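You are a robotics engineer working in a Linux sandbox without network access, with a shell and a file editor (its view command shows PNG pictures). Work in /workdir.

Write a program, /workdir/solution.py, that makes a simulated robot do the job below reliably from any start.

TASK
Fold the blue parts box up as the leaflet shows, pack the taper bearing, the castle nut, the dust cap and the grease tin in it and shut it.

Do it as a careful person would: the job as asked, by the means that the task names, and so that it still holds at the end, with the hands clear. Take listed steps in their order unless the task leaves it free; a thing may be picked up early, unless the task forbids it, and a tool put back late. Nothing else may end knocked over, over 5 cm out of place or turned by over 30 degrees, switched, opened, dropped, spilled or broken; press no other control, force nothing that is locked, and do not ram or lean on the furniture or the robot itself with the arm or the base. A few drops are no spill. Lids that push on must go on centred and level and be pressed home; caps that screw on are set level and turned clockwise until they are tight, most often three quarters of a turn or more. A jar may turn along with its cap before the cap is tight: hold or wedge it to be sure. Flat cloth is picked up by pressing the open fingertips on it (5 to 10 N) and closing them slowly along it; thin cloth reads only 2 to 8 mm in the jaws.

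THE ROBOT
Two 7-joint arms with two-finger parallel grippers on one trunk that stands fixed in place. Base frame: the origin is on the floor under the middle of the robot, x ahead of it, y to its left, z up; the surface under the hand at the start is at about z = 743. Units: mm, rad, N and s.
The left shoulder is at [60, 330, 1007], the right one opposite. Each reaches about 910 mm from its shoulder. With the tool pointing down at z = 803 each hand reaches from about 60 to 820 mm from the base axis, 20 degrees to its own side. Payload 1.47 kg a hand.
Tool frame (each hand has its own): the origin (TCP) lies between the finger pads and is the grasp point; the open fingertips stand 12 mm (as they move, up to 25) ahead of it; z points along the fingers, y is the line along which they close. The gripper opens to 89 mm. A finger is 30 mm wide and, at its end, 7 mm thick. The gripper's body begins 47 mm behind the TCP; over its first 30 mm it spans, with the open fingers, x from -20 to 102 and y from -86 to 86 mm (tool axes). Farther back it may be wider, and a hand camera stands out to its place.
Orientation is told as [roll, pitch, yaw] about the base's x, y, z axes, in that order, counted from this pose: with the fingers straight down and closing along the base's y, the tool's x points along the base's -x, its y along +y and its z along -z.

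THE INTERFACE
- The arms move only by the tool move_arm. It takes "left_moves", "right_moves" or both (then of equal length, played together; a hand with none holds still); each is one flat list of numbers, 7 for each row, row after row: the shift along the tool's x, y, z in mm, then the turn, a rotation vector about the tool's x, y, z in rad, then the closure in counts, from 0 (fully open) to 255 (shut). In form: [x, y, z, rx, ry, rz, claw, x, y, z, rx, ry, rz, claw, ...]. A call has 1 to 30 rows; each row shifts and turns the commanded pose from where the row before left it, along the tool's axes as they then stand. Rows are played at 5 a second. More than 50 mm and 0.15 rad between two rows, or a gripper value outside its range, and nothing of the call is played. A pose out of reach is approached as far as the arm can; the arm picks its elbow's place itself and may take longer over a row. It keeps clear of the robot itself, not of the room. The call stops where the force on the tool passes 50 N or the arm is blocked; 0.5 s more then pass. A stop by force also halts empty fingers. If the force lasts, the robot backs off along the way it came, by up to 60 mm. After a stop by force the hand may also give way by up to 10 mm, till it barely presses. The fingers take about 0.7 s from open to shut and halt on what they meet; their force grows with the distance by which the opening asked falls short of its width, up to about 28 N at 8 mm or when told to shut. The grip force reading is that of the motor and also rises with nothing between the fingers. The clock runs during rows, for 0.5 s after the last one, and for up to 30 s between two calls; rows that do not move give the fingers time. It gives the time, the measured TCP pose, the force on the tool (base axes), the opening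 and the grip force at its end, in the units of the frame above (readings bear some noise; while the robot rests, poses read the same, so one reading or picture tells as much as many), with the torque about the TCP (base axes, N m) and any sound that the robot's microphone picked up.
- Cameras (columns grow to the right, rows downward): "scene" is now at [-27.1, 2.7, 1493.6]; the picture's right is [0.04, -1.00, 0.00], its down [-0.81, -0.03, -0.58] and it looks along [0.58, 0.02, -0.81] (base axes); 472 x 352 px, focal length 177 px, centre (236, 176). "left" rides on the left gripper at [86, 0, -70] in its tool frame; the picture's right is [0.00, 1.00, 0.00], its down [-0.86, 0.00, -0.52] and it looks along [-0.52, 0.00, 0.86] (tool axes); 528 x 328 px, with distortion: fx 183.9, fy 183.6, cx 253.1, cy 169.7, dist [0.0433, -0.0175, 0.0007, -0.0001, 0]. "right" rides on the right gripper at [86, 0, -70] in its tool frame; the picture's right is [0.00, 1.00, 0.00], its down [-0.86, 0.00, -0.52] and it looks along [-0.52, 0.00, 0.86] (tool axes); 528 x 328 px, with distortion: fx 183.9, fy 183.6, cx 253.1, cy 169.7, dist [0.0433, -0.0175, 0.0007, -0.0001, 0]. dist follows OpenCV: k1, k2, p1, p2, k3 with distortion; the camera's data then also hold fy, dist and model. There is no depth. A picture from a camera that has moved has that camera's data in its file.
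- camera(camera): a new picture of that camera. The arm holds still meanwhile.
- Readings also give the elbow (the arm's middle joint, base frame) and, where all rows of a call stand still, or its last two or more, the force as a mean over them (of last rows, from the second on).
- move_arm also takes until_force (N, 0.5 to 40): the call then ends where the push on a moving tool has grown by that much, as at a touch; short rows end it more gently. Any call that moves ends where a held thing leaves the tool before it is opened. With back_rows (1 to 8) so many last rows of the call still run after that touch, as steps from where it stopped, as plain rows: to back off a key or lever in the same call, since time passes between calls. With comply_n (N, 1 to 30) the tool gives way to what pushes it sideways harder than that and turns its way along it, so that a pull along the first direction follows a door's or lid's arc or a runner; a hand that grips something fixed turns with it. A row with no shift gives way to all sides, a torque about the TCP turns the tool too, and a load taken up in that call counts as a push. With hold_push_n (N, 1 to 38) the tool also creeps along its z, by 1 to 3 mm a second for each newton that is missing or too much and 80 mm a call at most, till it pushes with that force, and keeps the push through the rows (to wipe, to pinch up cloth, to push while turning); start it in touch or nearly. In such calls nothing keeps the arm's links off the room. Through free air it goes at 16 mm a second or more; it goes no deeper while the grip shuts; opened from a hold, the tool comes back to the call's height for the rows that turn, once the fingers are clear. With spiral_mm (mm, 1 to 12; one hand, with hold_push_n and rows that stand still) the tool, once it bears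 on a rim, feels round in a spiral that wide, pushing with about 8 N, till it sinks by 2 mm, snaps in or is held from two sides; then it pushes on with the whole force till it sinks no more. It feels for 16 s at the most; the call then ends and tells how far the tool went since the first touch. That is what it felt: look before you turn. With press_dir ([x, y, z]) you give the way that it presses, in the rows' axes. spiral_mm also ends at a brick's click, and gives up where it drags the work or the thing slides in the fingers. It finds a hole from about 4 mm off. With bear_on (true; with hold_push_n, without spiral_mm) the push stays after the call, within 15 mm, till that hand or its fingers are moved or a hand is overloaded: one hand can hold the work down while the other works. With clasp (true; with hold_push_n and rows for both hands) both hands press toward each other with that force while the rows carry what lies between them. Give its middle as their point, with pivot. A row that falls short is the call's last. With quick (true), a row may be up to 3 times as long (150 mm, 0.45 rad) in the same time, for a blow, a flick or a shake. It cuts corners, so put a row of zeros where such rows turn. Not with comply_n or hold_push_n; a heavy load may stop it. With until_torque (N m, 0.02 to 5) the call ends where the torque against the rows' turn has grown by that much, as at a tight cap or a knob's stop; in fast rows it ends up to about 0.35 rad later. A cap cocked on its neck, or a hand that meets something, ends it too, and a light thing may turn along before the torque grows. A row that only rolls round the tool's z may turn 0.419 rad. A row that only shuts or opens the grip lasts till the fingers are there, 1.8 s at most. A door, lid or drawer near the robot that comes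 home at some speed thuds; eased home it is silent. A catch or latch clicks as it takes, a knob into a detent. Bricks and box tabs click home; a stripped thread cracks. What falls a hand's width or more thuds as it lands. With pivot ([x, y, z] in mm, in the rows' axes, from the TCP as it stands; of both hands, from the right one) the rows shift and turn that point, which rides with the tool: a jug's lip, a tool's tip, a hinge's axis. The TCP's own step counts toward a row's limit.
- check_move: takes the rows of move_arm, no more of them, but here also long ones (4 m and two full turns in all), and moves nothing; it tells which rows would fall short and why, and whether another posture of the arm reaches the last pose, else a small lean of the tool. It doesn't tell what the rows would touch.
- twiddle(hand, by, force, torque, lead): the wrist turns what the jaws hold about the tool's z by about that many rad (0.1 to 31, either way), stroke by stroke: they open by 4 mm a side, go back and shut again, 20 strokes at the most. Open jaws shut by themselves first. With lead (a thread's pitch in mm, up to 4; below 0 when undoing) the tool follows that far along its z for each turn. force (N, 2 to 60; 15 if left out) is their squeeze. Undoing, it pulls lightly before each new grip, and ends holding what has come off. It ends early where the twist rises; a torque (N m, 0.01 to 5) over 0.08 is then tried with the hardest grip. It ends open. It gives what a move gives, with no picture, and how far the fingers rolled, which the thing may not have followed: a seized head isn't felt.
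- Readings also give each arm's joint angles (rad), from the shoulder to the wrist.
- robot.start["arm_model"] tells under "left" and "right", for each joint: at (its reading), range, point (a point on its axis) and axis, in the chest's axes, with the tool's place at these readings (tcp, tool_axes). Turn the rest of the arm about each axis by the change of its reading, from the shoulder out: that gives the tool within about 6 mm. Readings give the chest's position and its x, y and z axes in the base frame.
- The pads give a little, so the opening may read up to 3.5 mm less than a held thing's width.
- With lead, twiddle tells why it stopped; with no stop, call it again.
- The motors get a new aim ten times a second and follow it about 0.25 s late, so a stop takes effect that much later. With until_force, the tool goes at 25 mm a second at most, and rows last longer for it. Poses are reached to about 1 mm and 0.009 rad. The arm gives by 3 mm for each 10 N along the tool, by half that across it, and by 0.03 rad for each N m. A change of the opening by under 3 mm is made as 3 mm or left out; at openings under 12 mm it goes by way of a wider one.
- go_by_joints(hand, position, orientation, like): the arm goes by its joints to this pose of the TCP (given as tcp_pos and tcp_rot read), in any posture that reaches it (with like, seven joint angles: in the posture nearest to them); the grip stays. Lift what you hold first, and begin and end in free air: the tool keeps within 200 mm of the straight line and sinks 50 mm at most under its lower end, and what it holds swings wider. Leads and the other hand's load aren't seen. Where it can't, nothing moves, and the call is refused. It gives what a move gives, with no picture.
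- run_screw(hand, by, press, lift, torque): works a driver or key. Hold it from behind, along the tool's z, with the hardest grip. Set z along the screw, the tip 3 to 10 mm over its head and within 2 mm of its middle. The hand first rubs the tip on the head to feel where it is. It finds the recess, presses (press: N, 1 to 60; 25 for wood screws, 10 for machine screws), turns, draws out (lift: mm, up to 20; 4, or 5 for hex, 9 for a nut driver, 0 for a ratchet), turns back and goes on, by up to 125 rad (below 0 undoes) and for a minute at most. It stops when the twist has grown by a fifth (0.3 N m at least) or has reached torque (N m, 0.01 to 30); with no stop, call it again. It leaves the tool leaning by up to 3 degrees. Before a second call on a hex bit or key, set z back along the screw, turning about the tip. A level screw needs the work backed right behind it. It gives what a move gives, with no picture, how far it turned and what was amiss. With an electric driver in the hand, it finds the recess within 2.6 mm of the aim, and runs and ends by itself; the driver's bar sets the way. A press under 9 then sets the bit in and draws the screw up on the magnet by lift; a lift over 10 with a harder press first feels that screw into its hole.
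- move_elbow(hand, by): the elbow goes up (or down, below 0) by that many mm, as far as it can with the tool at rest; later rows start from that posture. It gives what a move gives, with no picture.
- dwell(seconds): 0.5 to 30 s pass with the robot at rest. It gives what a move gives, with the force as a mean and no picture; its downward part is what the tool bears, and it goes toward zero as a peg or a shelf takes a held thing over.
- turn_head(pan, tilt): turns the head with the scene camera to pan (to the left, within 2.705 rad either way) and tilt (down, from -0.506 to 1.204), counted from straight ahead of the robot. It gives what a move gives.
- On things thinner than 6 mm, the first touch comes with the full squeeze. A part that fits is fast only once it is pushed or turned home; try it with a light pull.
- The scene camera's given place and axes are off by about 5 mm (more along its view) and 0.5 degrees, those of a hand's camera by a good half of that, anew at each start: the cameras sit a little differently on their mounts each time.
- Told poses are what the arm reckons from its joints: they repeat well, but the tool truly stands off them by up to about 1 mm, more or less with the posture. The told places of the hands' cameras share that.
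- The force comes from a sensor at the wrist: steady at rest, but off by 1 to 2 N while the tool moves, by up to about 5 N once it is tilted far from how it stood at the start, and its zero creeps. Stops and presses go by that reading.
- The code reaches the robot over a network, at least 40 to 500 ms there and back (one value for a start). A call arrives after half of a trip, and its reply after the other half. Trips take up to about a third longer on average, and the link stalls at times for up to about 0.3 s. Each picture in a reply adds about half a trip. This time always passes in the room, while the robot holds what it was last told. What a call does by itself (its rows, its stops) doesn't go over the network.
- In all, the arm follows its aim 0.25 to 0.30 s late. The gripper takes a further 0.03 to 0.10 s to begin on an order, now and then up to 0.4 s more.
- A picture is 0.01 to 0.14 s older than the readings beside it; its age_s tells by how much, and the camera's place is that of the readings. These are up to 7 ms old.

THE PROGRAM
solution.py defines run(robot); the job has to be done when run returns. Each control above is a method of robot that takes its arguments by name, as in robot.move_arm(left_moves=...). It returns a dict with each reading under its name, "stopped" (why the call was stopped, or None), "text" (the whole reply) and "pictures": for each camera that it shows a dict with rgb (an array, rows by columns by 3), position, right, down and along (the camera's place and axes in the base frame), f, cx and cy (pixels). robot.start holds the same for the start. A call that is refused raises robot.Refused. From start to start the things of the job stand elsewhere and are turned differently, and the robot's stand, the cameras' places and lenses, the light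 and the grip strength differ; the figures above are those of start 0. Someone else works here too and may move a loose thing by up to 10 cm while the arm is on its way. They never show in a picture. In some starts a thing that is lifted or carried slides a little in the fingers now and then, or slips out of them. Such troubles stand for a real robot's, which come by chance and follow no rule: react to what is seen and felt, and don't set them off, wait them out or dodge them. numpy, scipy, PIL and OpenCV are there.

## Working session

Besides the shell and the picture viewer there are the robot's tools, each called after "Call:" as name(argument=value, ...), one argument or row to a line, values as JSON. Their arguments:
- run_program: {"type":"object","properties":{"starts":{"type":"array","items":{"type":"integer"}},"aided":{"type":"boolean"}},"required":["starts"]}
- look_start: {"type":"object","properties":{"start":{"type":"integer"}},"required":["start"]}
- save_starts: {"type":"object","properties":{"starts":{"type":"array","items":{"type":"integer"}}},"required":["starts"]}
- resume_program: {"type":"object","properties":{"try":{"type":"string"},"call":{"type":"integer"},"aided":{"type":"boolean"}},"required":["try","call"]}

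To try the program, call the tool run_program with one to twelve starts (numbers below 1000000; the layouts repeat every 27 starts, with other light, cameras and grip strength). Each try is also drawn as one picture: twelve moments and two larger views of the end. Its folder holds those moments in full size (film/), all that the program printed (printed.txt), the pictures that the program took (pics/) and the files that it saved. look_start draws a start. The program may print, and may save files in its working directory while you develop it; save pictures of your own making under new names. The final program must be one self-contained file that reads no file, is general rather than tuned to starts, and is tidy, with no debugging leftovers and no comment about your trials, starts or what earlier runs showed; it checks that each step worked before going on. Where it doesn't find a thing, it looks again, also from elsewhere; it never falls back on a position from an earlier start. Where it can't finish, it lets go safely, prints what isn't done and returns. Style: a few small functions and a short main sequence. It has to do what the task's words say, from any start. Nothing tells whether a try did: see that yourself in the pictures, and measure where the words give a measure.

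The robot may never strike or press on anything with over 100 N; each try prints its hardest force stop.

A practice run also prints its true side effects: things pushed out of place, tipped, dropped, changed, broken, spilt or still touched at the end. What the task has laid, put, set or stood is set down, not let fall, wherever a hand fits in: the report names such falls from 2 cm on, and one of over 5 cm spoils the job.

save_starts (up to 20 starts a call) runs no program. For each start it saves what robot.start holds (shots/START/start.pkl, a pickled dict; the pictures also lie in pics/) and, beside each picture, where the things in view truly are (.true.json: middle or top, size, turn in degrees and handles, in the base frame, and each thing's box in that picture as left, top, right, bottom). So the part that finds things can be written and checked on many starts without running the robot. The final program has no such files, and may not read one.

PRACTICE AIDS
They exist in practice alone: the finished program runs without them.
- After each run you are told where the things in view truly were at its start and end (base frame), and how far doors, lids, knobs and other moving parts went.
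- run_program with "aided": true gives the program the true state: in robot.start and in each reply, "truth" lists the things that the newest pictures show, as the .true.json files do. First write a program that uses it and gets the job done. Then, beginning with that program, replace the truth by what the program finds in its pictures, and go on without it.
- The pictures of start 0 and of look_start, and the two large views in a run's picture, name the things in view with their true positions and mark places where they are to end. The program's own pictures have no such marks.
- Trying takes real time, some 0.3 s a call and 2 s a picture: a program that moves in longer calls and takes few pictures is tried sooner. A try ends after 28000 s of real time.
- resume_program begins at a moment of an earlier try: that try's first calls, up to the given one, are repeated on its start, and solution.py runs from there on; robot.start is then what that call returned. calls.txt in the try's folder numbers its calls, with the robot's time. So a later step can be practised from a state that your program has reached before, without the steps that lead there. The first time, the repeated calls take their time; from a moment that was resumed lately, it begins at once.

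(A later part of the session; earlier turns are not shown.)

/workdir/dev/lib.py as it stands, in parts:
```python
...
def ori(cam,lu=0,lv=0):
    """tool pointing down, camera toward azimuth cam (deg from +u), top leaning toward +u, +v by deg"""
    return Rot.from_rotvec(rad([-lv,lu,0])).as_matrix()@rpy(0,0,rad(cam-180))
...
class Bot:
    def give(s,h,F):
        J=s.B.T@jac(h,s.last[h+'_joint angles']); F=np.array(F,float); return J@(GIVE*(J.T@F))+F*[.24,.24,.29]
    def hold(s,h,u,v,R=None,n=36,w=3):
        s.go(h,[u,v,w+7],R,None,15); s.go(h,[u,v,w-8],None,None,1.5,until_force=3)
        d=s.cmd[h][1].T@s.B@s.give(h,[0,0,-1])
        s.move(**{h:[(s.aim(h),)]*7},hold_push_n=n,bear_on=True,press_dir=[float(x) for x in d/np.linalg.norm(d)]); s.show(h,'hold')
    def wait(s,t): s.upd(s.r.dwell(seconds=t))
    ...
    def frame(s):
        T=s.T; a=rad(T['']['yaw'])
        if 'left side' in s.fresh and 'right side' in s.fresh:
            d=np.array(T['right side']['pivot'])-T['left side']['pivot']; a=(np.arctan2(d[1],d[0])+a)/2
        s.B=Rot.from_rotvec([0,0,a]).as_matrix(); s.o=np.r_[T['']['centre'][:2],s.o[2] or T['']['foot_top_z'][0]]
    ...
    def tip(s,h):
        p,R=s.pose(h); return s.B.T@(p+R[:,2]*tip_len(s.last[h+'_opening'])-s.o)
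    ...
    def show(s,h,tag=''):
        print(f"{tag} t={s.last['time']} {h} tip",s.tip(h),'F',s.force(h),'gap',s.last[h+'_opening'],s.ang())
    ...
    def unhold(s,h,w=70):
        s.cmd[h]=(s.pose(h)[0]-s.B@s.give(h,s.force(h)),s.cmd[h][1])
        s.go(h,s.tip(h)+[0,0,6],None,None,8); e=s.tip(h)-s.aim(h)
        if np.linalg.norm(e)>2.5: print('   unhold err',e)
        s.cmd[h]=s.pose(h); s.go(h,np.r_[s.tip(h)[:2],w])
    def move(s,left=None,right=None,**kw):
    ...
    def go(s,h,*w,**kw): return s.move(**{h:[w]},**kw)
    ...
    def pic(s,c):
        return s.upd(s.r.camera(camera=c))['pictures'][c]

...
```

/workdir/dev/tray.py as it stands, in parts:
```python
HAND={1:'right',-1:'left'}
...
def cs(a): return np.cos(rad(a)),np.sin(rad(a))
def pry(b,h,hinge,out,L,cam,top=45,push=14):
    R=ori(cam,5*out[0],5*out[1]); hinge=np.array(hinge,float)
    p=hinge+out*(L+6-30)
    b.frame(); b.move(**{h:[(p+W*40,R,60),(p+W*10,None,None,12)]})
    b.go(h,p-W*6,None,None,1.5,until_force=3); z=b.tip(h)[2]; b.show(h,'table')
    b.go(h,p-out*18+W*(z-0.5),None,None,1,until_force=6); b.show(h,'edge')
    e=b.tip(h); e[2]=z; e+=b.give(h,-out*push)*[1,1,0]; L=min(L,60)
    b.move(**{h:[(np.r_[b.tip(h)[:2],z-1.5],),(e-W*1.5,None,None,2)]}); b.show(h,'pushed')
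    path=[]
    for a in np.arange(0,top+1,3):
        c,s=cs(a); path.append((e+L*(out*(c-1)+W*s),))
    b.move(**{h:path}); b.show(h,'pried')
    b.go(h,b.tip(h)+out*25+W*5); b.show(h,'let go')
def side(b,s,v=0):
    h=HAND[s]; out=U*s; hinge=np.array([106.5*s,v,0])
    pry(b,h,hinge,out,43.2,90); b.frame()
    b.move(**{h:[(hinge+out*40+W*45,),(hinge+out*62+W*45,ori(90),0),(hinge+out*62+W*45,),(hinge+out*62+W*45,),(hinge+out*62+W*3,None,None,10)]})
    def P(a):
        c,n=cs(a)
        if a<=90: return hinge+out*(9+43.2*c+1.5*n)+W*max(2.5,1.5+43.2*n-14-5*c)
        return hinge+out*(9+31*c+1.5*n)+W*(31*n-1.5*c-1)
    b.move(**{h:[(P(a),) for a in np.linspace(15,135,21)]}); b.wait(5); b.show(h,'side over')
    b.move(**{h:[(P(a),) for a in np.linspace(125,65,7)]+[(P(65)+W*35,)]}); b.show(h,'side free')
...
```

```bash
cd /workdir && python3 - <<'EOF'
s=open('dev/tray.py').read()
a=s.index('    e=b.tip(h); e[2]=z'); c=s.index("def side")
s=s[:a]+'''    e=b.tip(h); e[2]=z
    b.move(**{h:[(e-W*1.5,),(e+b.give(h,-out*push)*[1,1,0]-W*1.5,None,None,2)]}); b.show(h,'pushed')
    def P(a,push,bend):
        c,s=cs(a); r=out*c+W*s; t=W*c-out*s; g=b.give(h,-r*push+t*bend)
        return e+L*(r-out)+g*[1,1,min(1,a/12)]
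    for a0,a1 in ((0,30),(33,54),(57,top)):
        if a1>a0: b.move(**{h:[(P(a,push,bend*min(1,a/20)),) for a in np.arange(a0,a1+1,3)]}); b.show(h,'pried')
    b.move(**{h:[(P(top,push,bend)+out*12,None,None,3),(P(top,push,bend)+out*45,None,None,8)]}); b.show(h,'let go')
'''+s[c:]
s=s.replace("top=45,push=14)","top=54,push=14,bend=4.5)")
open('dev/tray.py','w').write(s)
EOF
cat > dev/e8.py <<'EOF'
def front(b,h='right',cam=0,u=25):
    R=ori(cam,8,0)
    pry(b,h,[u,-117,0],-V,46,cam,top=75,push=13,bend=7); b.frame()
    def L(v,w,g=0,step=6): return (np.array([u,v-g/2,w],float),R,g,step)
    b.move(**{h:[L(-180,60)]*3+[L(-180,5,0,12)]})
    def arc(c,r,a,dv,dw): return c[0]-r*cs(a)[0]+dv,c[1]+r*cs(a)[1]+dw
    b.move(**{h:[L(*arc((-71.5,1.5),80,a,-12,-22)) for a in np.linspace(18,40,6)]}); b.show(h,'f1')
    b.move(**{h:[L(*arc((-71.5,1.5),80,a,-12,-22)) for a in np.linspace(45,65,6)]}); b.show(h,'f2')
    b.move(**{h:[L(*arc((-71.5,1.5),68,a,-10,-5)) for a in np.linspace(65,90,6)]}); b.show(h,'f3')
    b.move(**{h:[L(*arc((-71.5,1.5),66,a,-8,0)) for a in np.linspace(95,113,6)]}); b.show(h,'f4'); b.pic(h)
    b.move(**{h:[L(-48,55,20,3)]}); b.show(h,'f5')
    b.move(**{h:[L(-42,45,46,3)]}); b.show(h,'f6'); b.pic(h)
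    b.move(**{h:[L(-42,36,40,3)]}); b.show(h,'f7')
    b.move(**{h:[L(-43,28,32,3)]}); b.show(h,'f8'); b.pic(h); b.pic('left')
def run(robot):
    b=Bot(robot); b.frame()
    front(b)
EOF
cat dev/lib.py dev/tray.py dev/e8.py > solution.py
```

```text
(no output)
```

Call:
resume_program(
  try="runs/016_start6",
  call=62,
  aided=true,
)

```text
start 6: the program ran to its end; ended at 181 s after 21 calls; force stops 0; side effects: kit box is still touched; kit box front is still touched; kit box inner is still touched; picture: runs/019_start6/film.png
truly, at the start (base frame, mm): blue parts box middle [552.0, 0.0, 750.0], turned -93.0 degrees; taper bearing middle [421.0, 198.0, 757.0], turned -180.0 degrees; blue parts box inside top [554.0, 0.0, 752.0], turned -93.0 degrees; castle nut middle [563.0, 228.0, 758.0], turned -102.0 degrees; dust cap middle [440.0, -204.0, 758.0], turned 78.0 degrees; grease tin middle [543.0, -240.0, 758.0], turned 5.0 degrees; blue parts box left front ear middle [463.0, 133.0, 750.0], turned to -0.0 degrees (shut 90.0, open 0.0); blue parts box left side middle [558.0, 128.0, 750.0], turned to 0.0 degrees (shut 90.0, open 0.0); blue parts box wall top middle [434.0, 6.0, 750.0], turned to -0.0 degrees (shut 90.0, open 0.0); blue parts box inner wall middle [409.0, 8.0, 750.0], turned to 0.0 degrees (shut 90.0, open 0.0); blue parts box front wall middle [459.0, 5.0, 750.0], turned to -0.0 degrees (shut 90.0, open 0.0); blue parts box left back ear middle [651.0, 124.0, 750.0], turned to 0.0 degrees (shut 90.0, open 0.0); blue parts box right front ear middle [450.0, -123.0, 750.0], turned to -0.0 degrees (shut 90.0, open 0.0); blue parts box right side middle [545.0, -128.0, 750.0], turned to 0.0 degrees (shut 90.0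, open 0.0); blue parts box back wall middle [645.0, -4.0, 750.0], turned to -0.0 degrees (shut 90.0, open 0.0); blue parts box left lid wing middle [742.0, 109.0, 750.0], turned to 0.0 degrees (shut 90.0, open 0.0)
truly, at the end (base frame, mm): blue parts box middle [551.0, 1.0, 750.0], turned -92.0 degrees; taper bearing middle [421.0, 198.0, 757.0], turned -180.0 degrees; blue parts box inside top [552.0, 1.0, 752.0], turned -92.0 degrees; castle nut middle [563.0, 228.0, 758.0], turned -102.0 degrees; dust cap middle [440.0, -204.0, 758.0], turned 78.0 degrees; grease tin middle [543.0, -240.0, 758.0], turned 5.0 degrees; blue parts box wall top middle [486.0, 3.0, 795.0], turned to 48.0 degrees (shut 90.0, open 0.0); blue parts box inner wall middle [507.0, 3.0, 808.0], turned to 6.8 degrees (shut 90.0, open 0.0); blue parts box front wall middle [481.0, 3.0, 772.0], turned to 95.1 degrees (shut 90.0, open 0.0); blue parts box left side middle [554.0, 114.0, 771.0], turned to 74.2 degrees (shut 90.0, open 0.0); blue parts box right front ear middle [490.0, -85.0, 778.0], turned to 111.5 degrees (shut 90.0, open 0.0); blue parts box left back ear middle [647.0, 111.0, 771.0], turned to 0.0 degrees (shut 90.0, open 0.0); blue parts box left front ear middle [495.0, 91.0, 778.0], turned to 111.6 degrees (shut 90.0, open 0.0); blue parts box back wall middle [644.0, -1.0, 750.0], turned to 0.0 degrees (shut 90.0, open 0.0); blue parts box right side middle [547.0, -111.0, 771.0], turned to 74.2 degrees (shut 90.0, open 0.0); blue parts box lid middle [732.0, -4.0, 750.0], turned to -0.0 degrees (shut 90.0, open 0.0)
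truly, parts that move: blue parts box left front ear turns from 90 (shut) to 0 (open) degrees: -0 at the start, -0 to 116.4 on the way, 111.6 at the end; blue parts box left side turns from 90 (shut) to 0 (open) degrees: 0 at the start, 0 to 74.2 on the way, 74.2 at the end; blue parts box wall top turns from 90 (shut) to 0 (open) degrees: -0 at the start, -0 to 59.5 on the way, 48 at the end; blue parts box inner wall turns from 90 (shut) to 0 (open) degrees: 0 at the start, 0 to 14.8 on the way, 6.8 at the end; blue parts box front wall turns from 90 (shut) to 0 (open) degrees: -0 at the start, -0 to 96.4 on the way, 95.1 at the end; blue parts box left back ear turns from 90 (shut) to 0 (open) degrees: 0 at the start, 0 to 0 on the way, 0 at the end; blue parts box right front ear turns from 90 (shut) to 0 (open) degrees: -0 at the start, -0 to 116.4 on the way, 111.5 at the end; blue parts box right side turns from 90 (shut) to 0 (open) degrees: 0 at the start, 0 to 74.2 on the way, 74.2 at the end
```

```bash
cd /workdir && dev/L; dev/M 4 1.2
```

```text
runs/019_start6
table t=147.5 right tip [  25.1 -139.2    3.8] F [ 0.4 -0.3  0.3] gap 60.0 LFE=84.5 LS=68.0 RFE=85.1 RS=70.0 box [0. 0. 1.] -93 0
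edge t=150.6 right tip [  24.9 -131.4    3.4] F [ 0.1 -1.7  0.1] gap 60.3 LFE=84.5 LS=68.0 RFE=85.1 RS=70.0 box [0. 0. 1.] -93 0
pushed t=152.9 right tip [  24.7 -129.3    3.2] F [  2.6 -15.5   6.8] gap 63.6 LFE=84.5 LS=68.0 RFE=85.1 RS=70.0 box [0. 0. 1.] -93 0
pried t=155.7 right tip [  25.8 -122.    29.5] F [  1.  -13.4   3.1] gap 62.7 FW=6.4 IW=10.7 LFE=84.5 LS=68.0 RFE=85.1 RS=70.0 WT=11.4 box [-0.1  2.   1. ] -92 0
pried t=157.9 right tip [  26.  -109.    42.1] F [ 0.2 -9.4  5. ] gap 62.4 FW=1.1 IW=14.8 LFE=84.5 LS=68.0 RFE=85.1 RS=70.0 WT=38.3 box [-0.1  2.   1. ] -92 0
pried t=159.9 right tip [ 25.9 -94.7  49.1] F [ 0.2 -7.8  9.7] gap 62.4 IW=14.5 LFE=84.5 LS=68.0 RFE=85.1 RS=70.0 WT=59.5 box [-0.1  2.   1. ] -92 0
let go t=162.5 right tip [  28.3 -137.3   43.7] F [ 0.5 -0.4  0. ] gap 60.3 LFE=84.5 LS=68.0 RFE=85.1 WT=27.4 box [-0.1  2.   1. ] -92 0
f1 t=169.5 right tip [  23.9 -145.5   31.4] F [-0.5 -3.3  0. ] gap 0.0 FW=11.5 IW=7.0 LFE=84.4 LS=68.0 RFE=85.1 WT=49.9 box [-0.  1.  1.] -92 0
f2 t=171.5 right tip [  24.7 -118.7   51.9] F [ 0.7 -4.9  1. ] gap 0.0 FW=32.0 IW=8.5 LFE=84.4 LS=68.0 RFE=85.1 RS=70.0 WT=55.7 box [-0.  1.  1.] -92 0
f3 t=173.5 right tip [ 24.3 -81.5  65.2] F [ 0.6 -2.6  1. ] gap 0.0 FW=68.9 IW=6.7 LFE=84.4 LS=68.0 RFE=85.1 RS=70.0 WT=47.8 box [-0.  1.  1.] -92 0
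f4 t=175.5 right tip [ 24.3 -53.4  64.2] F [-0.5 -3.1  1.9] gap 0.0 FW=93.6 IW=5.3 LFE=109.0 LS=69.6 RFE=107.9 RS=71.3 WT=42.8 box [-0.  1.  1.] -92 0
f5 t=176.8 right tip [ 24.5 -54.9  59.3] F [-0.6 -0.7  4.7] gap 20.7 FW=96.4 IW=5.5 LFE=115.3 LS=71.3 RFE=115.1 RS=71.6 WT=46.7 box [-0.  1.  1.] -92 0
f6 t=178.4 right tip [ 24.6 -60.9  50.4] F [-0.3 -0.1  6.2] gap 48.0 FW=96.2 IW=7.0 LFE=116.4 LS=72.5 RFE=116.4 RS=72.6 WT=49.3 box [-0.  1.  1.] -92 0
f7 t=179.9 right tip [ 24.5 -58.5  40.5] F [-0.6 -0.3  5.2] gap 42.3 FW=95.2 IW=7.0 LFE=114.2 LS=73.8 RFE=114.2 RS=73.8 WT=50.6 box [-0.  1.  1.] -92 0
f8 t=181.2 right tip [ 24.3 -57.   33.1] F [ 1.1 -3.1  8.2] gap 35.1 FW=95.0 IW=6.8 LFE=111.5 LS=74.2 RFE=111.5 RS=74.2 WT=48.0 box [-0.  1.  1.] -92 0
```

View /workdir/dev/m.png

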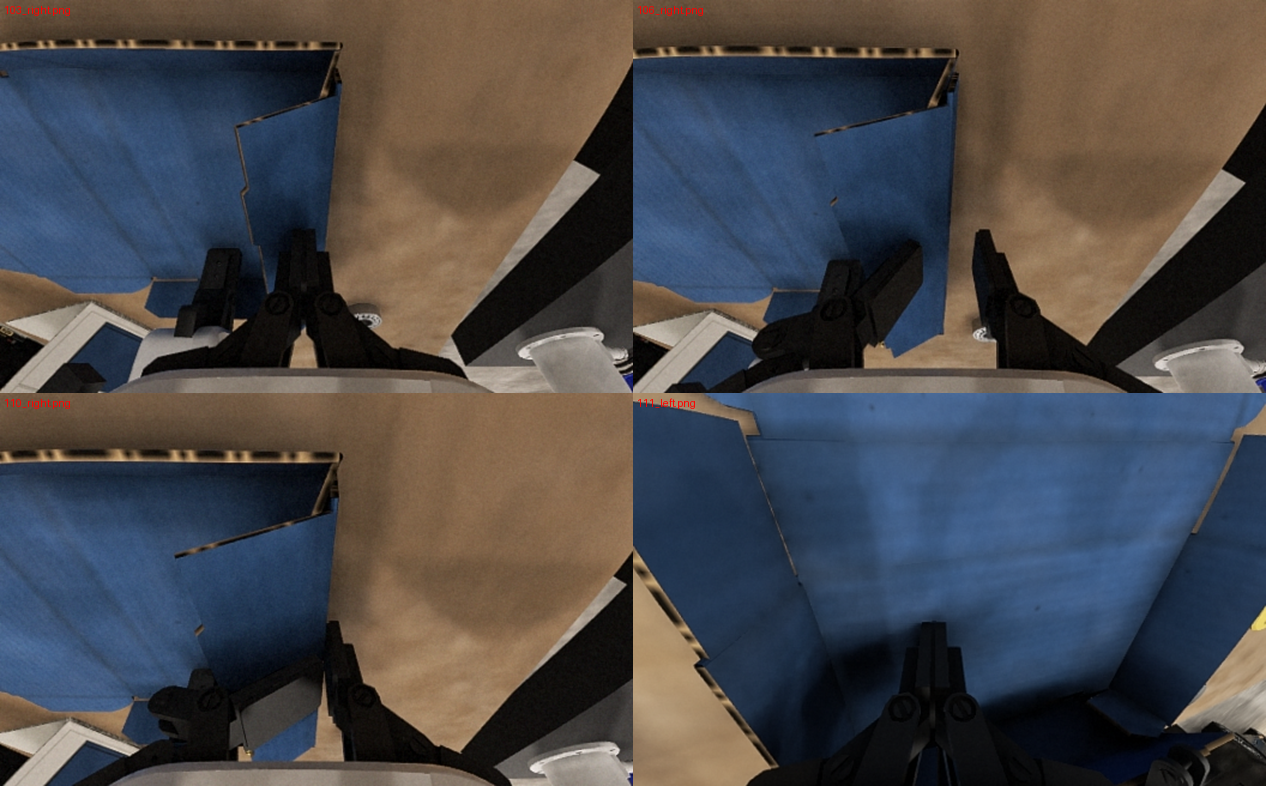

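```bash
cd /workdir && sed -n 72,80p runs/019_start6/calls.txt; cat > dev/e9.py <<'EOF'
def run(robot):
    b=Bot(robot); b.frame(); h='right'; u=25; R=ori(0,8,0)
    def P(a,r=33):
        c,s=cs(a); return np.array([u,-66+r*c+2*s+7*np.clip(a/10,-1,1),46-r*s+2*c+2])
    for a in (-20,-10,0,10,20,30,40,50,60,70,80,90):
        b.go(h,P(a),None,None,2); b.show(h,f'roll {a}')
        if a in (0,30,60,90): b.pic(h)
EOF
cat dev/lib.py dev/tray.py dev/e9.py > solution.py
```

```text
72 169.5 s move_arm
73 171.5 s move_arm
74 173.5 s move_arm
75 175.5 s move_arm
76 175.5 s camera
77 176.8 s move_arm
78 178.4 s move_arm
79 178.5 s camera
80 179.9 s move_arm
```

Call:
resume_program(
  try="runs/019_start6",
  call=75,
  aided=true,
)

```text
start 6: the program ran to its end; ended at 192 s after 16 calls; force stops 0; side effects: kit box is still touched; kit box inner is still touched; picture: runs/020_start6/film.png
truly, at the start (base frame, mm): blue parts box middle [552.0, 0.0, 750.0], turned -93.0 degrees; taper bearing middle [421.0, 198.0, 757.0], turned -180.0 degrees; blue parts box inside top [554.0, 0.0, 752.0], turned -93.0 degrees; castle nut middle [563.0, 228.0, 758.0], turned -102.0 degrees; dust cap middle [440.0, -204.0, 758.0], turned 78.0 degrees; grease tin middle [543.0, -240.0, 758.0], turned 5.0 degrees; blue parts box left front ear middle [463.0, 133.0, 750.0], turned to -0.0 degrees (shut 90.0, open 0.0); blue parts box left side middle [558.0, 128.0, 750.0], turned to 0.0 degrees (shut 90.0, open 0.0); blue parts box wall top middle [434.0, 6.0, 750.0], turned to -0.0 degrees (shut 90.0, open 0.0); blue parts box inner wall middle [409.0, 8.0, 750.0], turned to 0.0 degrees (shut 90.0, open 0.0); blue parts box front wall middle [459.0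, 5.0, 750.0], turned to -0.0 degrees (shut 90.0, open 0.0); blue parts box left back ear middle [651.0, 124.0, 750.0], turned to 0.0 degrees (shut 90.0, open 0.0); blue parts box right front ear middle [450.0, -123.0, 750.0], turned to -0.0 degrees (shut 90.0, open 0.0); blue parts box right side middle [545.0, -128.0, 750.0], turned to 0.0 degrees (shut 90.0, open 0.0); blue parts box back wall middle [645.0, -4.0, 750.0], turned to -0.0 degrees (shut 90.0, open 0.0); blue parts box left lid wing middle [742.0, 109.0, 750.0], turned to 0.0 degrees (shut 90.0, open 0.0)
truly, at the end (base frame, mm): blue parts box middle [551.0, 2.0, 750.0], turned -91.0 degrees; taper bearing middle [421.0, 198.0, 757.0], turned -180.0 degrees; blue parts box inside top [553.0, 2.0, 752.0], turned -91.0 degrees; castle nut middle [563.0, 228.0, 758.0], turned -102.0 degrees; dust cap middle [440.0, -204.0, 758.0], turned 78.0 degrees; grease tin middle [543.0, -240.0, 758.0], turned 5.0 degrees; blue parts box inner wall middle [484.0, 3.0, 771.0], turned to 7.4 degrees (shut 90.0, open 0.0); blue parts box wall top middle [466.0, 4.0, 788.0], turned to 150.1 degrees (shut 90.0, open 0.0); blue parts box front wall middle [472.0, 4.0, 770.0], turned to 68.0 degrees (shut 90.0, open 0.0); blue parts box left side middle [554.0, 115.0, 771.0], turned to 70.8 degrees (shut 90.0, open 0.0); blue parts box right front ear middle [506.0, -101.0, 774.0], turned to 157.6 degrees (shut 90.0, open 0.0); blue parts box left front ear middle [511.0, 107.0, 774.0], turned to 157.9 degrees (shut 90.0, open 0.0); blue parts box left back ear middle [647.0, 113.0, 770.0], turned to 0.0 degrees (shut 90.0, open 0.0); blue parts box back wall middle [645.0, -1.0, 750.0], turned to 0.0 degrees (shut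 90.0, open 0.0); blue parts box right side middle [548.0, -112.0, 771.0], turned to 69.7 degrees (shut 90.0, open 0.0); blue parts box right back ear middle [641.0, -115.0, 770.0], turned to 0.0 degrees (shut 90.0, open 0.0)
truly, parts that move: blue parts box left front ear turns from 90 (shut) to 0 (open) degrees: -0 at the start, -0 to 166.8 on the way, 157.9 at the end; blue parts box left side turns from 90 (shut) to 0 (open) degrees: 0 at the start, 0 to 72.5 on the way, 70.8 at the end; blue parts box wall top turns from 90 (shut) to 0 (open) degrees: -0 at the start, -0 to 150.1 on the way, 150.1 at the end; blue parts box inner wall turns from 90 (shut) to 0 (open) degrees: 0 at the start, 0 to 14.8 on the way, 7.4 at the end; blue parts box front wall turns from 90 (shut) to 0 (open) degrees: -0 at the start, -0 to 104.4 on the way, 68 at the end; blue parts box left back ear turns from 90 (shut) to 0 (open) degrees: 0 at the start, 0 to 0 on the way, 0 at the end; blue parts box right front ear turns from 90 (shut) to 0 (open) degrees: -0 at the start, -0 to 166.7 on the way, 157.6 at the end; blue parts box right side turns from 90 (shut) to 0 (open) degrees: 0 at the start, 0 to 72.4 on the way, 69.7 at the end
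```

```bash
cd /workdir && dev/L; dev/M 4 1.0
```

```text
runs/020_start6
roll -20 t=177.4 right tip [ 25.5 -42.7  60.8] F [-0.2 -4.   2.7] gap 0.0 FW=98.8 IW=6.1 LFE=123.7 LS=70.2 RFE=125.4 RS=70.9 WT=49.8 box [0. 0. 1.] -92 0
roll -10 t=178.7 right tip [ 25.4 -40.2  57.9] F [ 0.5 -4.4  6.6] gap 0.0 FW=100.3 IW=7.4 LFE=130.2 LS=70.7 RFE=131.9 RS=70.4 WT=52.5 box [0. 0. 1.] -92 0
roll 0 t=180.2 right tip [ 25.3 -34.2  53.7] F [ 0.8 -8.3  9.9] gap 0.0 FW=103.9 IW=8.4 LFE=145.9 LS=70.6 RFE=148.6 RS=70.7 WT=56.3 box [0. 0. 1.] -92 0
roll 10 t=181.9 right tip [ 24.3 -29.7  53.5] F [  3.1 -15.2  19.3] gap 0.0 FW=104.3 IW=9.5 LFE=148.0 LS=71.2 RFE=148.5 RS=70.5 WT=56.2 box [0. 0. 1.] -92 0
roll 20 t=183.1 right tip [ 24.3 -29.2  52.8] F [  4.9 -17.6  28.9] gap 0.0 FW=104.4 IW=10.7 LFE=149.4 LS=71.6 RFE=149.7 RS=71.1 WT=56.2 box [-1. -0.  1.] -92 0
roll 30 t=184.3 right tip [ 24.3 -29.   52.3] F [  6.  -17.2  34.2] gap 0.0 FW=104.3 IW=11.8 LFE=150.6 LS=71.8 RFE=150.9 RS=71.5 WT=56.2 box [-1. -0.  1.] -92 0
roll 40 t=185.6 right tip [ 24.1 -28.8  51.9] F [  8.1 -16.7  40.9] gap 0.0 FW=104.2 IW=12.7 LFE=151.7 LS=72.0 RFE=151.9 RS=71.9 WT=56.3 box [-1. -0.  1.] -91 0
roll 50 t=186.7 right tip [ 24.1 -28.9  51.6] F [  7.5 -12.3  44.3] gap 0.0 FW=104.1 IW=12.8 LFE=152.5 LS=72.2 RFE=152.6 RS=72.1 WT=56.8 box [-1. -0.  1.] -91 0
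roll 60 t=187.9 right tip [ 24.2 -28.9  51.6] F [ 7.8 -7.7 46.4] gap 0.0 FW=103.9 IW=12.8 LFE=153.2 LS=72.4 RFE=153.4 RS=72.3 WT=57.5 box [-1. -0.  1.] -91 0
roll 70 t=189.2 right tip [ 27.4 -41.3  19.9] F [0.9 1.3 4.9] gap 0.0 FW=88.1 IW=7.4 LFE=166.8 LS=70.8 RFE=166.7 RS=69.7 WT=134.4 box [-1. -0.  1.] -91 0
roll 80 t=190.4 right tip [ 27.6 -46.8  18.2] F [1.  1.  4.6] gap 0.0 FW=78.8 IW=7.4 LFE=163.1 LS=70.8 RFE=162.9 RS=69.7 WT=143.0 box [-1. -0.  1.] -91 0
roll 90 t=191.6 right tip [ 27.5 -52.6  16.8] F [1.7 1.2 3.9] gap 0.0 FW=68.1 IW=7.4 LFE=157.9 LS=70.8 RFE=157.6 RS=69.7 WT=150.0 box [-1. -0.  1.] -91 0
```

View /workdir/dev/m.png

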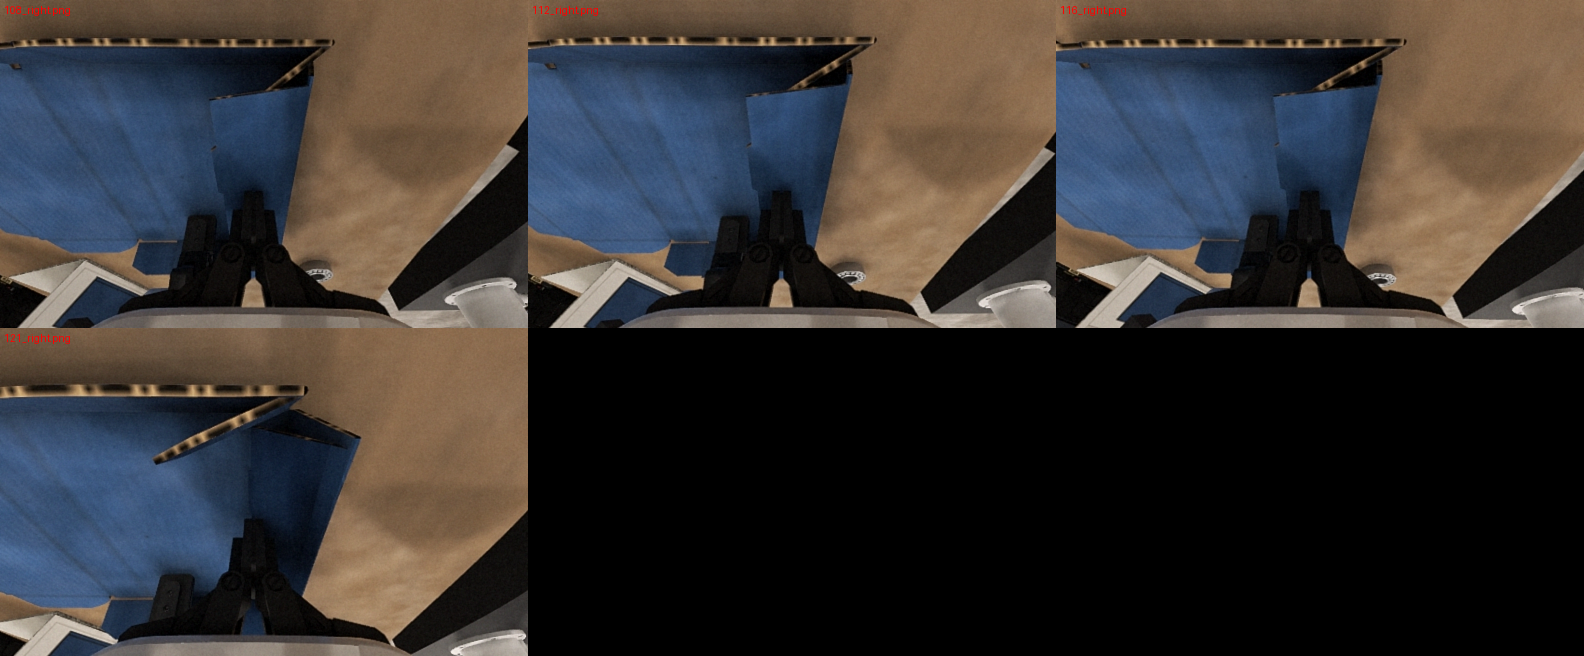

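```bash
cd /workdir && cat runs/010_start6/printed.txt runs/010_start6/log.txt 2>/dev/null | cut -c1-150 | tail -28; sed -n '/^def run/,$p' runs/010_start6/solution.py; head -16 runs/014_start6/calls.txt
```

```text
50 t=128.9 right tip [150.8  -0.4  22.7] F [ 0.5 -0.5 -0.2] gap 0.0 RS=66.9 box [0. 0. 1.] -93 0
     M 0.024 [-1.9 -0.4 36.2]
135 t=132.7 right tip [101.2  -0.5  25.9] F [ 4.1 -0.8  1.3] gap 0.0 RS=132.4 box [0. 0. 1.] -93 0
     M 0.126 [-2.2 -1.  36.5]
held 20 t=153.3 right tip [101.   -0.4  25.8] F [ 3.7 -0.4  1. ] gap 0.0 RS=132.9 box [0. 0. 1.] -93 0
50 t=157.0 right tip [150.2  -0.7  23.5] F [ 0.4 -0.5  0.3] gap 0.0 RS=79.0 box [0. 0. 1.] -93 0
     M 0.016 [-2.1 -0.7 36.3]
  ANG 10s RS=79.0 box [0. 0. 1.] -93 0
155 t=172.0 right tip [97.1 -0.7 21.7] F [11.3 -7.8 13.7] gap 0.0 RBE=-15.7 RFE=-15.7 RS=142.8 box [0. 0. 1.] -93 0
     M 0.568 [-1.5  0.4 35.3]
55 t=176.2 right tip [147.8  -0.6  25.9] F [ 0.3 -0.5  0.4] gap 0.0 RBE=-6.6 RFE=-6.6 RS=81.9 box [0. 0. 1.] -93 0
     M 0.011 [-2.3 -0.7 36.8]
170 t=181.0 right tip [94.5 -0.2 18.6] F [ 13.4 -11.4  21.6] gap 0.0 RBE=-35.2 RFE=-35.2 RS=149.5 box [-0.1  1.   1. ] -93 0
     M 0.813 [-2.   0.4 35.3]
55 t=185.8 right tip [147.7  -0.3  25.7] F [ 0.5 -0.5  0.2] gap 0.0 RBE=-27.6 RFE=-27.5 RS=86.2 box [-0.1  1.   1. ] -93 0
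     M 0.022 [-1.8 -0.7 36.5]
186 t=190.9 right tip [91.4 -0.6 12.9] F [ 12.6 -12.4  26.3] gap 0.0 RBE=-78.9 RFE=-78.9 RS=161.3 box [-0.1  1.   1. ] -93 0
     M 0.926 [-1.8 -0.5 37.1]
60 t=196.2 right tip [145.4   0.   28. ] F [ 0.3 -0.6  0.1] gap 0.0 RBE=-39.3 RFE=-39.3 RS=91.5 box [-0.1  1.   1. ] -93 0
     M 0.014 [-2.3 -2.  38.3]
  ANG 20s RBE=-39.3 RFE=-39.3 RS=91.5 box [-0.1  1.   1. ] -93 0
def run(robot):
    b=Bot(robot); b.frame()
    def P(a):
        c,s=np.cos(rad(a)),np.sin(rad(a))
        if a<=90: return [106.5+15+43.2*c+1.5*s,0,max(2.5,1.5+43.2*s-11)]
        return [106.5+15+32*c+1.5*s,0,1.5+32*s-1.5*c]
    def arc(a0,a1):
        b.move(right=[(P(a),) for a in np.linspace(a0,a1,int(abs(a1-a0)/6)+2)]); b.show('right',a1)
        F=b.force('right'); th=rad(b.T['right side']['now']); print('     M',round((0.0432 if a1<90 else 0.032)*(F[0]*np.sin(th)-F[2]*np.cos(th)),3),b.force('left'))
    arc(70,50); arc(50,135); b.upd(robot.dwell(seconds=20)); b.show('right','held 20'); arc(135,50)
    b.upd(robot.dwell(seconds=10)); b.angles('10s')
    arc(50,155); arc(155,55); arc(55,170); arc(170,55); arc(55,186); arc(186,60)
    b.upd(robot.dwell(seconds=20)); b.angles('20s')
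    b.pic('left')
1 1.6 s move_arm
2 5.8 s go_by_joints
3 10.1 s go_by_joints
4 10.2 s camera
5 10.2 s camera
6 12.9 s move_arm
7 14.8 s move_arm
8 16.8 s move_arm
9 18.6 s move_arm
10 20.5 s move_arm
11 24.0 s move_arm
12 29.0 s move_arm
13 30.6 s move_arm
14 32.9 s move_arm
15 37.7 s move_arm
16 43.3 s dwell
```

```bash
cd /workdir && python3 - <<'EOF'
s=open('dev/tray.py').read()
s=s[:s.index("def side")]+'''def side(b,s,v=0,top=156):
    h=HAND[s]; out=U*s; hinge=np.array([106.5*s,v,0])
    pry(b,h,hinge,out,43.2,90); b.frame()
    b.move(**{h:[(hinge+out*62+W*45,ori(90),0),(hinge+out*62+W*45,),(hinge+out*62+W*45,),(hinge+out*56+W*3,None,None,10)]})
    def P(a):
        c,n=cs(a)
        if a<=90: return hinge+out*(9+43.2*c+1.5*n)+W*max(2.5,1.5+43.2*n-14-5*c)
        return hinge+out*(7+33*c+1.5*n)+W*(33*n-1.5*c+1.5)+b.give(h,(W*c-out*n)*np.interp(a,[135,147],[4,22]))
    b.move(**{h:[(P(a),) for a in np.linspace(15,135,21)]}); b.show(h,'side 135')
    b.move(**{h:[(P(a),) for a in np.linspace(137,top,10)]}); b.show(h,'side top'); b.wait(5); b.show(h,'side over')
    b.move(**{h:[(P(a),) for a in np.linspace(top,75,12)]+[(P(75)+W*35,)]}); b.show(h,'side free')
def ear(b,s,f,top=150):
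    h=HAND[s]; hinge=np.array([106.5*s,68.1*f,0])
    def P(a):
        c,n=cs(a); e=V*f*c-U*s*n; m=U*s*c+V*f*n
        corner=np.array([12*np.clip(m[0]*3,-1,1),15*np.clip(m[1]*3,-1,1),0])
        return hinge+e*(36+corner@e)+m*(12*abs(m[0])+15*abs(m[1])+1.5)+W*np.interp(a,[-10,30],[22,8])
    b.frame(); b.move(**{h:[(P(-55)+W*40,ori(90),0),(P(-55),None,None,10)]})
    for a0,a1 in((-45,50),(60,100),(110,top)):
        b.move(**{h:[(P(a),) for a in np.linspace(a0,a1,7)]}); b.show(h,f'ear {a1}')
    b.wait(5)
    b.move(**{h:[(P(a),) for a in np.linspace(top,70,8)]+[(P(70)+W*55,)]}); b.show(h,'ear free')
def front(b,h='right',cam=0,u=25):
    R=ori(cam,8,0)
    pry(b,h,[u,-117,0],-V,46,cam,top=75,push=13,bend=6); b.frame()
    def L(v,w,g=0,step=6): return (np.array([u,v-g/2,w],float),R,g,step)
    b.move(**{h:[L(-180,60)]*3+[L(-180,5,0,12)]})
    def arc(c,r,a,dv,dw): return c[0]-r*cs(a)[0]+dv,c[1]+r*cs(a)[1]+dw
    b.move(**{h:[L(*arc((-71.5,1.5),80,a,-12,-22)) for a in np.linspace(18,65,12)]}); b.show(h,'f2')
    b.move(**{h:[L(*arc((-71.5,1.5),68,a,-10,-5)) for a in np.linspace(65,90,6)]}); b.show(h,'f3')
    b.move(**{h:[L(*arc((-71.5,1.5),66,a,-8,0)) for a in np.linspace(95,110,6)]}); b.show(h,'f4'); b.pic(h)
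def roll(b,h='right',cam=0,u=25):
    def P(a,r=31):
        c,s=cs(a); return np.array([u,-67+r*c+2*s+7*np.clip(a/10,-1,1),46-r*s+2*c+2])
    for a in (-20,-10,0,10,20,30,40,50,60,70,80,90):
        b.go(h,P(a),None,None,2); b.show(h,f'roll {a}')
        if a in (0,30,60,90): b.pic(h)
'''
open('dev/tray.py','w').write(s)
EOF
cat > dev/e8.py <<'EOF'
def run(robot):
    b=Bot(robot); b.frame()
    side(b,1)
    b.unhold('left'); b.frame(); b.move(left=[([-130,0,60],)],right=[([60,0,70],)])
    b.hold('right',60,0)
    side(b,-1)
    ear(b,-1,-1)
    b.unhold('right'); b.frame(); b.move(left=[([-55,25,70],ori(90,-15,0))],right=[([130,-100,70],)])
    b.hold('left',-55,25)
    ear(b,1,-1)
    b.go('right',[25,-160,100],ori(0)); b.pic('right')
    front(b); roll(b)
EOF
cat dev/lib.py dev/tray.py dev/e8.py > solution.py
```

```text
(no output)
```

Call:
resume_program(
  try="runs/014_start6",
  call=8,
  aided=true,
)

```text
start 6: the program ran to its end; ended at 191 s after 79 calls; force stops 0; side effects: kit box is still touched; kit box inner is still touched; picture: runs/021_start6/film.png
truly, at the start (base frame, mm): blue parts box middle [552.0, 0.0, 750.0], turned -93.0 degrees; taper bearing middle [421.0, 198.0, 757.0], turned -180.0 degrees; blue parts box inside top [554.0, 0.0, 752.0], turned -93.0 degrees; castle nut middle [563.0, 228.0, 758.0], turned -102.0 degrees; dust cap middle [440.0, -204.0, 758.0], turned 78.0 degrees; grease tin middle [543.0, -240.0, 758.0], turned 5.0 degrees; blue parts box left front ear middle [463.0, 133.0, 750.0], turned to -0.0 degrees (shut 90.0, open 0.0); blue parts box left side middle [558.0, 128.0, 750.0], turned to 0.0 degrees (shut 90.0, open 0.0); blue parts box wall top middle [434.0, 6.0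, 750.0], turned to -0.0 degrees (shut 90.0, open 0.0); blue parts box inner wall middle [409.0, 8.0, 750.0], turned to 0.0 degrees (shut 90.0, open 0.0); blue parts box front wall middle [459.0, 5.0, 750.0], turned to -0.0 degrees (shut 90.0, open 0.0); blue parts box left back ear middle [651.0, 124.0, 750.0], turned to 0.0 degrees (shut 90.0, open 0.0); blue parts box right front ear middle [450.0, -123.0, 750.0], turned to -0.0 degrees (shut 90.0, open 0.0); blue parts box right side middle [545.0, -128.0, 750.0], turned to 0.0 degrees (shut 90.0, open 0.0); blue parts box back wall middle [645.0, -4.0, 750.0], turned to -0.0 degrees (shut 90.0, open 0.0); blue parts box left lid wing middle [742.0, 109.0, 750.0], turned to 0.0 degrees (shut 90.0, open 0.0)
truly, at the end (base frame, mm): blue parts box middle [550.0, 0.0, 750.0], turned -93.0 degrees; taper bearing middle [421.0, 198.0, 757.0], turned -180.0 degrees; blue parts box inside top [551.0, 0.0, 752.0], turned -93.0 degrees; castle nut middle [563.0, 228.0, 758.0], turned -102.0 degrees; dust cap middle [440.0, -204.0, 758.0], turned 78.0 degrees; grease tin middle [543.0, -240.0, 758.0], turned 5.0 degrees; blue parts box inner wall middle [493.0, 3.0, 773.0], turned to 59.3 degrees (shut 90.0, open 0.0); blue parts box wall top middle [481.0, 3.0, 793.0], turned to 98.0 degrees (shut 90.0, open 0.0); blue parts box front wall middle [478.0, 3.0, 772.0], turned to 88.5 degrees (shut 90.0, open 0.0); blue parts box left side middle [555.0, 106.0, 772.0], turned to 90.5 degrees (shut 90.0, open 0.0); blue parts box right front ear middle [478.0, -76.0, 771.0], turned to 89.5 degrees (shut 90.0, open 0.0); blue parts box left back ear middle [642.0, 118.0, 772.0], turned to -41.6 degrees (shut 90.0, open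 0.0); blue parts box right side middle [545.0, -106.0, 772.0], turned to 90.5 degrees (shut 90.0, open 0.0); blue parts box back wall middle [643.0, -4.0, 750.0], turned to 0.1 degrees (shut 90.0, open 0.0); blue parts box left front ear middle [485.0, 82.0, 771.0], turned to 89.5 degrees (shut 90.0, open 0.0); blue parts box right back ear middle [630.0, -126.0, 772.0], turned to -41.3 degrees (shut 90.0, open 0.0)
truly, parts that move: blue parts box left front ear turns from 90 (shut) to 0 (open) degrees: -0 at the start, -75.7 to 143.2 on the way, 89.5 at the end; blue parts box left side turns from 90 (shut) to 0 (open) degrees: 0 at the start, 0 to 159.8 on the way, 90.5 at the end; blue parts box wall top turns from 90 (shut) to 0 (open) degrees: -0 at the start, -0 to 98.6 on the way, 98 at the end; blue parts box inner wall turns from 90 (shut) to 0 (open) degrees: 0 at the start, 0 to 59.3 on the way, 59.3 at the end; blue parts box front wall turns from 90 (shut) to 0 (open) degrees: -0 at the start, -0 to 90.7 on the way, 88.5 at the end; blue parts box left back ear turns from 90 (shut) to 0 (open) degrees: 0 at the start, -75.7 to 0 on the way, -41.6 at the end; blue parts box right front ear turns from 90 (shut) to 0 (open) degrees: -0 at the start, -75.4 to 145.5 on the way, 89.5 at the end; blue parts box right side turns from 90 (shut) to 0 (open) degrees: 0 at the start, 0 to 159.7 on the way, 90.5 at the end
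```

```bash
cd /workdir && dev/L | grep -v -E "^(table|edge|pushed)"; dev/M 5 1.0
```

```text
runs/021_start6
pried t=29.7 right tip [109.4  -0.2  26.1] F [13.7  0.6  3. ] gap 62.4 RS=32.5 box [-1. -0.  1.] -93 0
pried t=31.9 right tip [96.5 -0.4 39.2] F [10.5  0.7  8.2] gap 62.4 RS=57.4 box [-1. -0.  1.] -93 0
let go t=34.5 right tip [135.2  -4.2  34.1] F [ 0.4 -0.2 -0.2] gap 59.7 RS=25.9 box [-1. -0.  1.] -93 0
side 135 t=41.5 right tip [91.   0.4 25. ] F [3.7 0.3 0.9] gap 0.0 RS=134.2 box [0. 0. 1.] -93 0
side top t=44.1 right tip [83.8  0.3 15.8] F [11.2 -0.3 18.9] gap 0.0 RBE=-48.5 RFE=-48.5 RS=152.9 box [0. 0. 1.] -93 0
side over t=49.6 right tip [82.4  0.1 12.8] F [ 7.5  3.3 13.2] gap 0.0 RBE=-75.3 RFE=-75.4 RS=159.7 box [0. 0. 1.] -93 0
side free t=53.6 right tip [127.7   0.7  62.1] F [ 0.4 -0.4  0. ] gap 0.0 RBE=-41.4 RFE=-41.3 RS=82.4 box [0. 0. 1.] -93 0
hold t=64.2 right tip [59.4  0.4  2.9] F [ 0.6  1.2 38. ] gap 0.0 RBE=-41.4 RFE=-41.3 RS=82.4 box [0. 0. 1.] -93 0
pried t=77.0 left tip [-110.9    0.2   25. ] F [-14.    1.4   3. ] gap 62.7 LS=31.9 RBE=-41.4 RFE=-41.3 RS=82.4 box [1. 0. 1.] -93 0
pried t=79.2 left tip [-97.9   0.3  38.6] F [-10.4   2.1   9. ] gap 62.4 LS=57.0 RBE=-41.4 RFE=-41.3 RS=82.4 box [1. 0. 1.] -93 0
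let go t=81.8 left tip [-136.4   -4.5   32.7] F [-0.1  0.1  0.4] gap 60.0 LS=25.8 RBE=-41.4 RFE=-41.3 RS=82.4 box [1. 0. 1.] -93 0
side 135 t=88.8 left tip [-91.3  -0.7  24.8] F [-4.3  0.4  1.3] gap 0.0 LBE=-1.2 LFE=-1.2 LS=135.1 RBE=-41.4 RFE=-41.3 RS=82.4 box [0. 0. 1.] -93 0
side top t=91.3 left tip [-83.6  -0.7  14.9] F [-9.2  1.3 16.9] gap 0.0 LBE=-54.7 LFE=-54.7 LS=154.7 RBE=-41.4 RFE=-41.3 RS=82.4 box [0. 0. 1.] -93 0
side over t=96.9 left tip [-82.1  -0.7  12.3] F [-8.1  3.4 13.1] gap 0.0 LBE=-75.7 LFE=-75.7 LS=159.8 RBE=-41.4 RFE=-41.3 RS=82.4 box [0. 0. 1.] -93 0
side free t=100.2 left tip [-127.6   -0.6   62.9] F [-0.6 -0.2 -0.1] gap 0.0 LBE=-41.6 LFE=-41.6 LS=82.5 RBE=-41.4 RFE=-41.3 RS=82.4 box [0. 0. 1.] -93 0
ear 50 t=104.0 left tip [ -91.8 -107.6    8.4] F [-0.7 -0.9 -0.3] gap 0.0 LFE=44.8 LS=90.8 RBE=-41.4 RFE=-41.3 RS=82.4 box [0. 0. 1.] -93 0
ear 100 t=106.0 left tip [-64.  -79.4   9. ] F [-0.2 -0.7  0.5] gap 0.0 LBE=-41.6 LFE=99.0 LS=91.0 RBE=-41.4 RFE=-41.3 RS=82.4 box [0. 0. 1.] -93 0
ear 150 t=108.1 left tip [-75.1 -52.4   8.2] F [ 0.8 -0.5  0.7] gap 0.0 LBE=-41.6 LFE=143.2 LS=87.8 RBE=-41.4 RFE=-41.3 RS=82.4 box [0. 0. 1.] -93 0
ear free t=116.3 left tip [-85.3 -97.   62.9] F [-0.3 -0.2  0. ] gap 0.0 LFE=83.3 LS=87.7 RBE=-41.4 RFE=-41.3 RS=82.4 box [0. 0. 1.] -93 0
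hold t=125.5 left tip [-55.5  25.8   3. ] F [ 0.1  2.5 36.5] gap 0.0 LBE=-41.6 LFE=83.3 LS=87.7 RFE=-41.3 RS=82.4 box [0. 0. 1.] -93 0
ear 50 t=129.9 right tip [  92.1 -107.6    7.9] F [ 0.9 -1.4 -0.4] gap 0.0 LBE=-41.6 LFE=83.3 LS=87.7 RFE=41.9 RS=90.7 box [0. 0. 1.] -93 0
ear 100 t=131.9 right tip [ 64.1 -78.8   7.9] F [ 0.1 -1.2  0.4] gap 0.0 LBE=-41.6 LFE=83.3 LS=87.7 RFE=98.9 RS=90.8 box [0. 0. 1.] -93 0
ear 150 t=133.9 right tip [ 75.8 -52.    8.1] F [-0.3 -0.5  0.1] gap 0.0 LBE=-41.6 LFE=83.3 LS=87.7 RBE=-41.4 RFE=145.5 RS=87.2 box [0. 0. 1.] -93 0
ear free t=142.0 right tip [ 86.  -97.4  62.4] F [ 0.7 -0.5 -0.4] gap 0.0 LBE=-41.6 LFE=83.3 LS=87.7 RFE=84.2 RS=87.0 box [0. 0. 1.] -93 0
pried t=156.9 right tip [  26.1 -123.3   27.5] F [  1.  -14.    2.9] gap 62.7 FW=5.6 IW=10.4 LBE=-41.6 LFE=83.3 LS=87.7 RFE=84.2 RS=87.0 WT=11.0 box [-0.1  1.   1. ] -92 0
pried t=159.1 right tip [  26.4 -110.    40.2] F [  0.7 -10.7   6.1] gap 62.4 IW=14.9 LBE=-41.6 LFE=83.3 LS=87.7 RFE=84.2 RS=87.0 WT=38.6 box [-0.1  2.   1. ] -92 0
pried t=161.1 right tip [ 26.2 -96.3  48.4] F [ 1.5 -8.6 11. ] gap 62.4 IW=14.8 LBE=-41.6 LFE=83.3 LS=87.7 RFE=84.2 RS=87.0 WT=57.8 box [-0.1  2.   1. ] -92 0
let go t=163.7 right tip [  28.6 -138.4   42.5] F [ 0.6 -0.5  0.2] gap 60.0 LBE=-41.6 LFE=83.3 LS=87.7 RFE=84.2 RS=87.0 WT=26.5 box [-0.1  2.   1. ] -92 0
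f2 t=170.8 right tip [  24.  -119.5   51.8] F [-0.  -4.5  1.2] gap 0.0 FW=30.0 IW=8.9 LBE=-41.6 LFE=83.2 LS=87.7 RFE=84.2 RS=87.0 WT=55.4 box [-1.1  2.   1. ] -91 0
f3 t=172.8 right tip [ 23.9 -82.1  64.7] F [-0.8 -3.1  1.1] gap 0.0 FW=65.8 IW=7.6 LBE=-41.6 LFE=86.6 LS=86.6 RFE=86.6 RS=86.6 WT=50.0 box [-1.1  2.   1. ] -91 0
f4 t=174.8 right tip [ 24.3 -56.5  64.6] F [-0.8 -2.3  3.2] gap 0.0 FW=89.7 IW=5.4 LBE=-41.6 LFE=89.9 LS=86.6 RFE=89.9 RS=86.6 WT=43.4 box [-1.1  2.   1. ] -91 0
roll -20 t=176.7 right tip [ 24.7 -46.8  61. ] F [ 0.3 -4.6  2.9] gap 0.0 FW=90.7 IW=8.1 LBE=-41.6 LFE=92.1 LS=86.7 RFE=92.2 RS=86.7 WT=56.7 box [-1.1  2.   1. ] -91 0
roll -10 t=177.9 right tip [ 25.  -44.5  57.1] F [ 0.6 -5.   4.5] gap 0.0 FW=90.7 IW=9.8 LBE=-41.6 LFE=92.7 LS=86.9 RFE=92.7 RS=86.9 WT=63.5 box [-1.1  2.   1. ] -91 0
roll 0 t=179.5 right tip [ 24.3 -34.8  51.4] F [ 0.2 -2.4  3.9] gap 0.0 FW=90.7 IW=10.8 LBE=-41.6 LFE=93.3 LS=87.8 RBE=-41.3 RFE=93.4 RS=87.8 WT=75.8 box [-1.1  2.   1. ] -91 0
roll 10 t=181.3 right tip [ 24.9 -27.4  46.4] F [ 0.3 -2.2  4.1] gap 0.0 FW=90.7 IW=10.3 LBE=-41.6 LFE=93.4 LS=88.5 RBE=-41.3 RFE=93.4 RS=88.5 WT=83.7 box [-1.1  2.   1. ] -91 0
roll 20 t=182.5 right tip [ 25.  -27.4  41.9] F [-0.2 -0.   4.3] gap 0.0 FW=90.7 IW=10.3 LBE=-41.6 LFE=93.1 LS=89.3 RBE=-41.3 RFE=93.2 RS=89.3 WT=90.2 box [-1.1  2.   1. ] -91 0
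roll 30 t=183.7 right tip [ 25.  -28.5  37. ] F [0.1 0.4 4.9] gap 0.0 FW=90.7 IW=10.8 LBE=-41.6 LFE=92.6 LS=90.4 RBE=-41.3 RFE=92.6 RS=90.4 WT=97.2 box [-1.1  2.   1. ] -91 0
roll 40 t=185.0 right tip [ 25.1 -29.5  34. ] F [0.6 2.4 6.4] gap 0.0 FW=90.6 IW=14.4 LBE=-41.6 LFE=91.6 LS=90.4 RBE=-41.3 RFE=91.7 RS=90.4 WT=98.4 box [-1.1  2.   1. ] -91 0
roll 50 t=186.2 right tip [ 25.  -31.8  30.2] F [-0.3  4.4  5.6] gap 0.0 FW=90.6 IW=22.6 LBE=-41.6 LFE=90.5 LS=90.4 RBE=-41.3 RFE=90.6 RS=90.4 WT=98.6 box [-1.1  2.   1. ] -91 0
roll 60 t=187.4 right tip [ 25.1 -35.2  25.7] F [-0.4  6.5  3.1] gap 0.0 FW=90.3 IW=33.2 LBE=-41.6 LFE=89.8 LS=90.5 RBE=-41.3 RFE=89.8 RS=90.5 WT=98.6 box [-1.  1.  1.] -91 0
roll 70 t=188.8 right tip [ 25.1 -37.8  24.4] F [-0.8  9.2  3.6] gap 0.0 FW=89.6 IW=40.6 LBE=-41.6 LFE=89.6 LS=90.5 RBE=-41.3 RFE=89.6 RS=90.5 WT=98.3 box [-1.  1.  1.] -92 0
roll 80 t=190.0 right tip [ 25.1 -41.6  23.2] F [-1.9 10.6  3.5] gap 0.0 FW=88.4 IW=47.6 LBE=-41.6 LFE=89.5 LS=90.5 RBE=-41.3 RFE=89.5 RS=90.5 WT=98.1 box [0. 0. 1.] -92 0
roll 90 t=191.2 right tip [ 25.1 -46.6  21.6] F [-1.5 12.5  2.6] gap 0.0 FW=88.5 IW=59.3 LBE=-41.6 LFE=89.5 LS=90.5 RBE=-41.3 RFE=89.5 RS=90.5 WT=98.0 box [ 0.1 -2.   1. ] -93 0
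```

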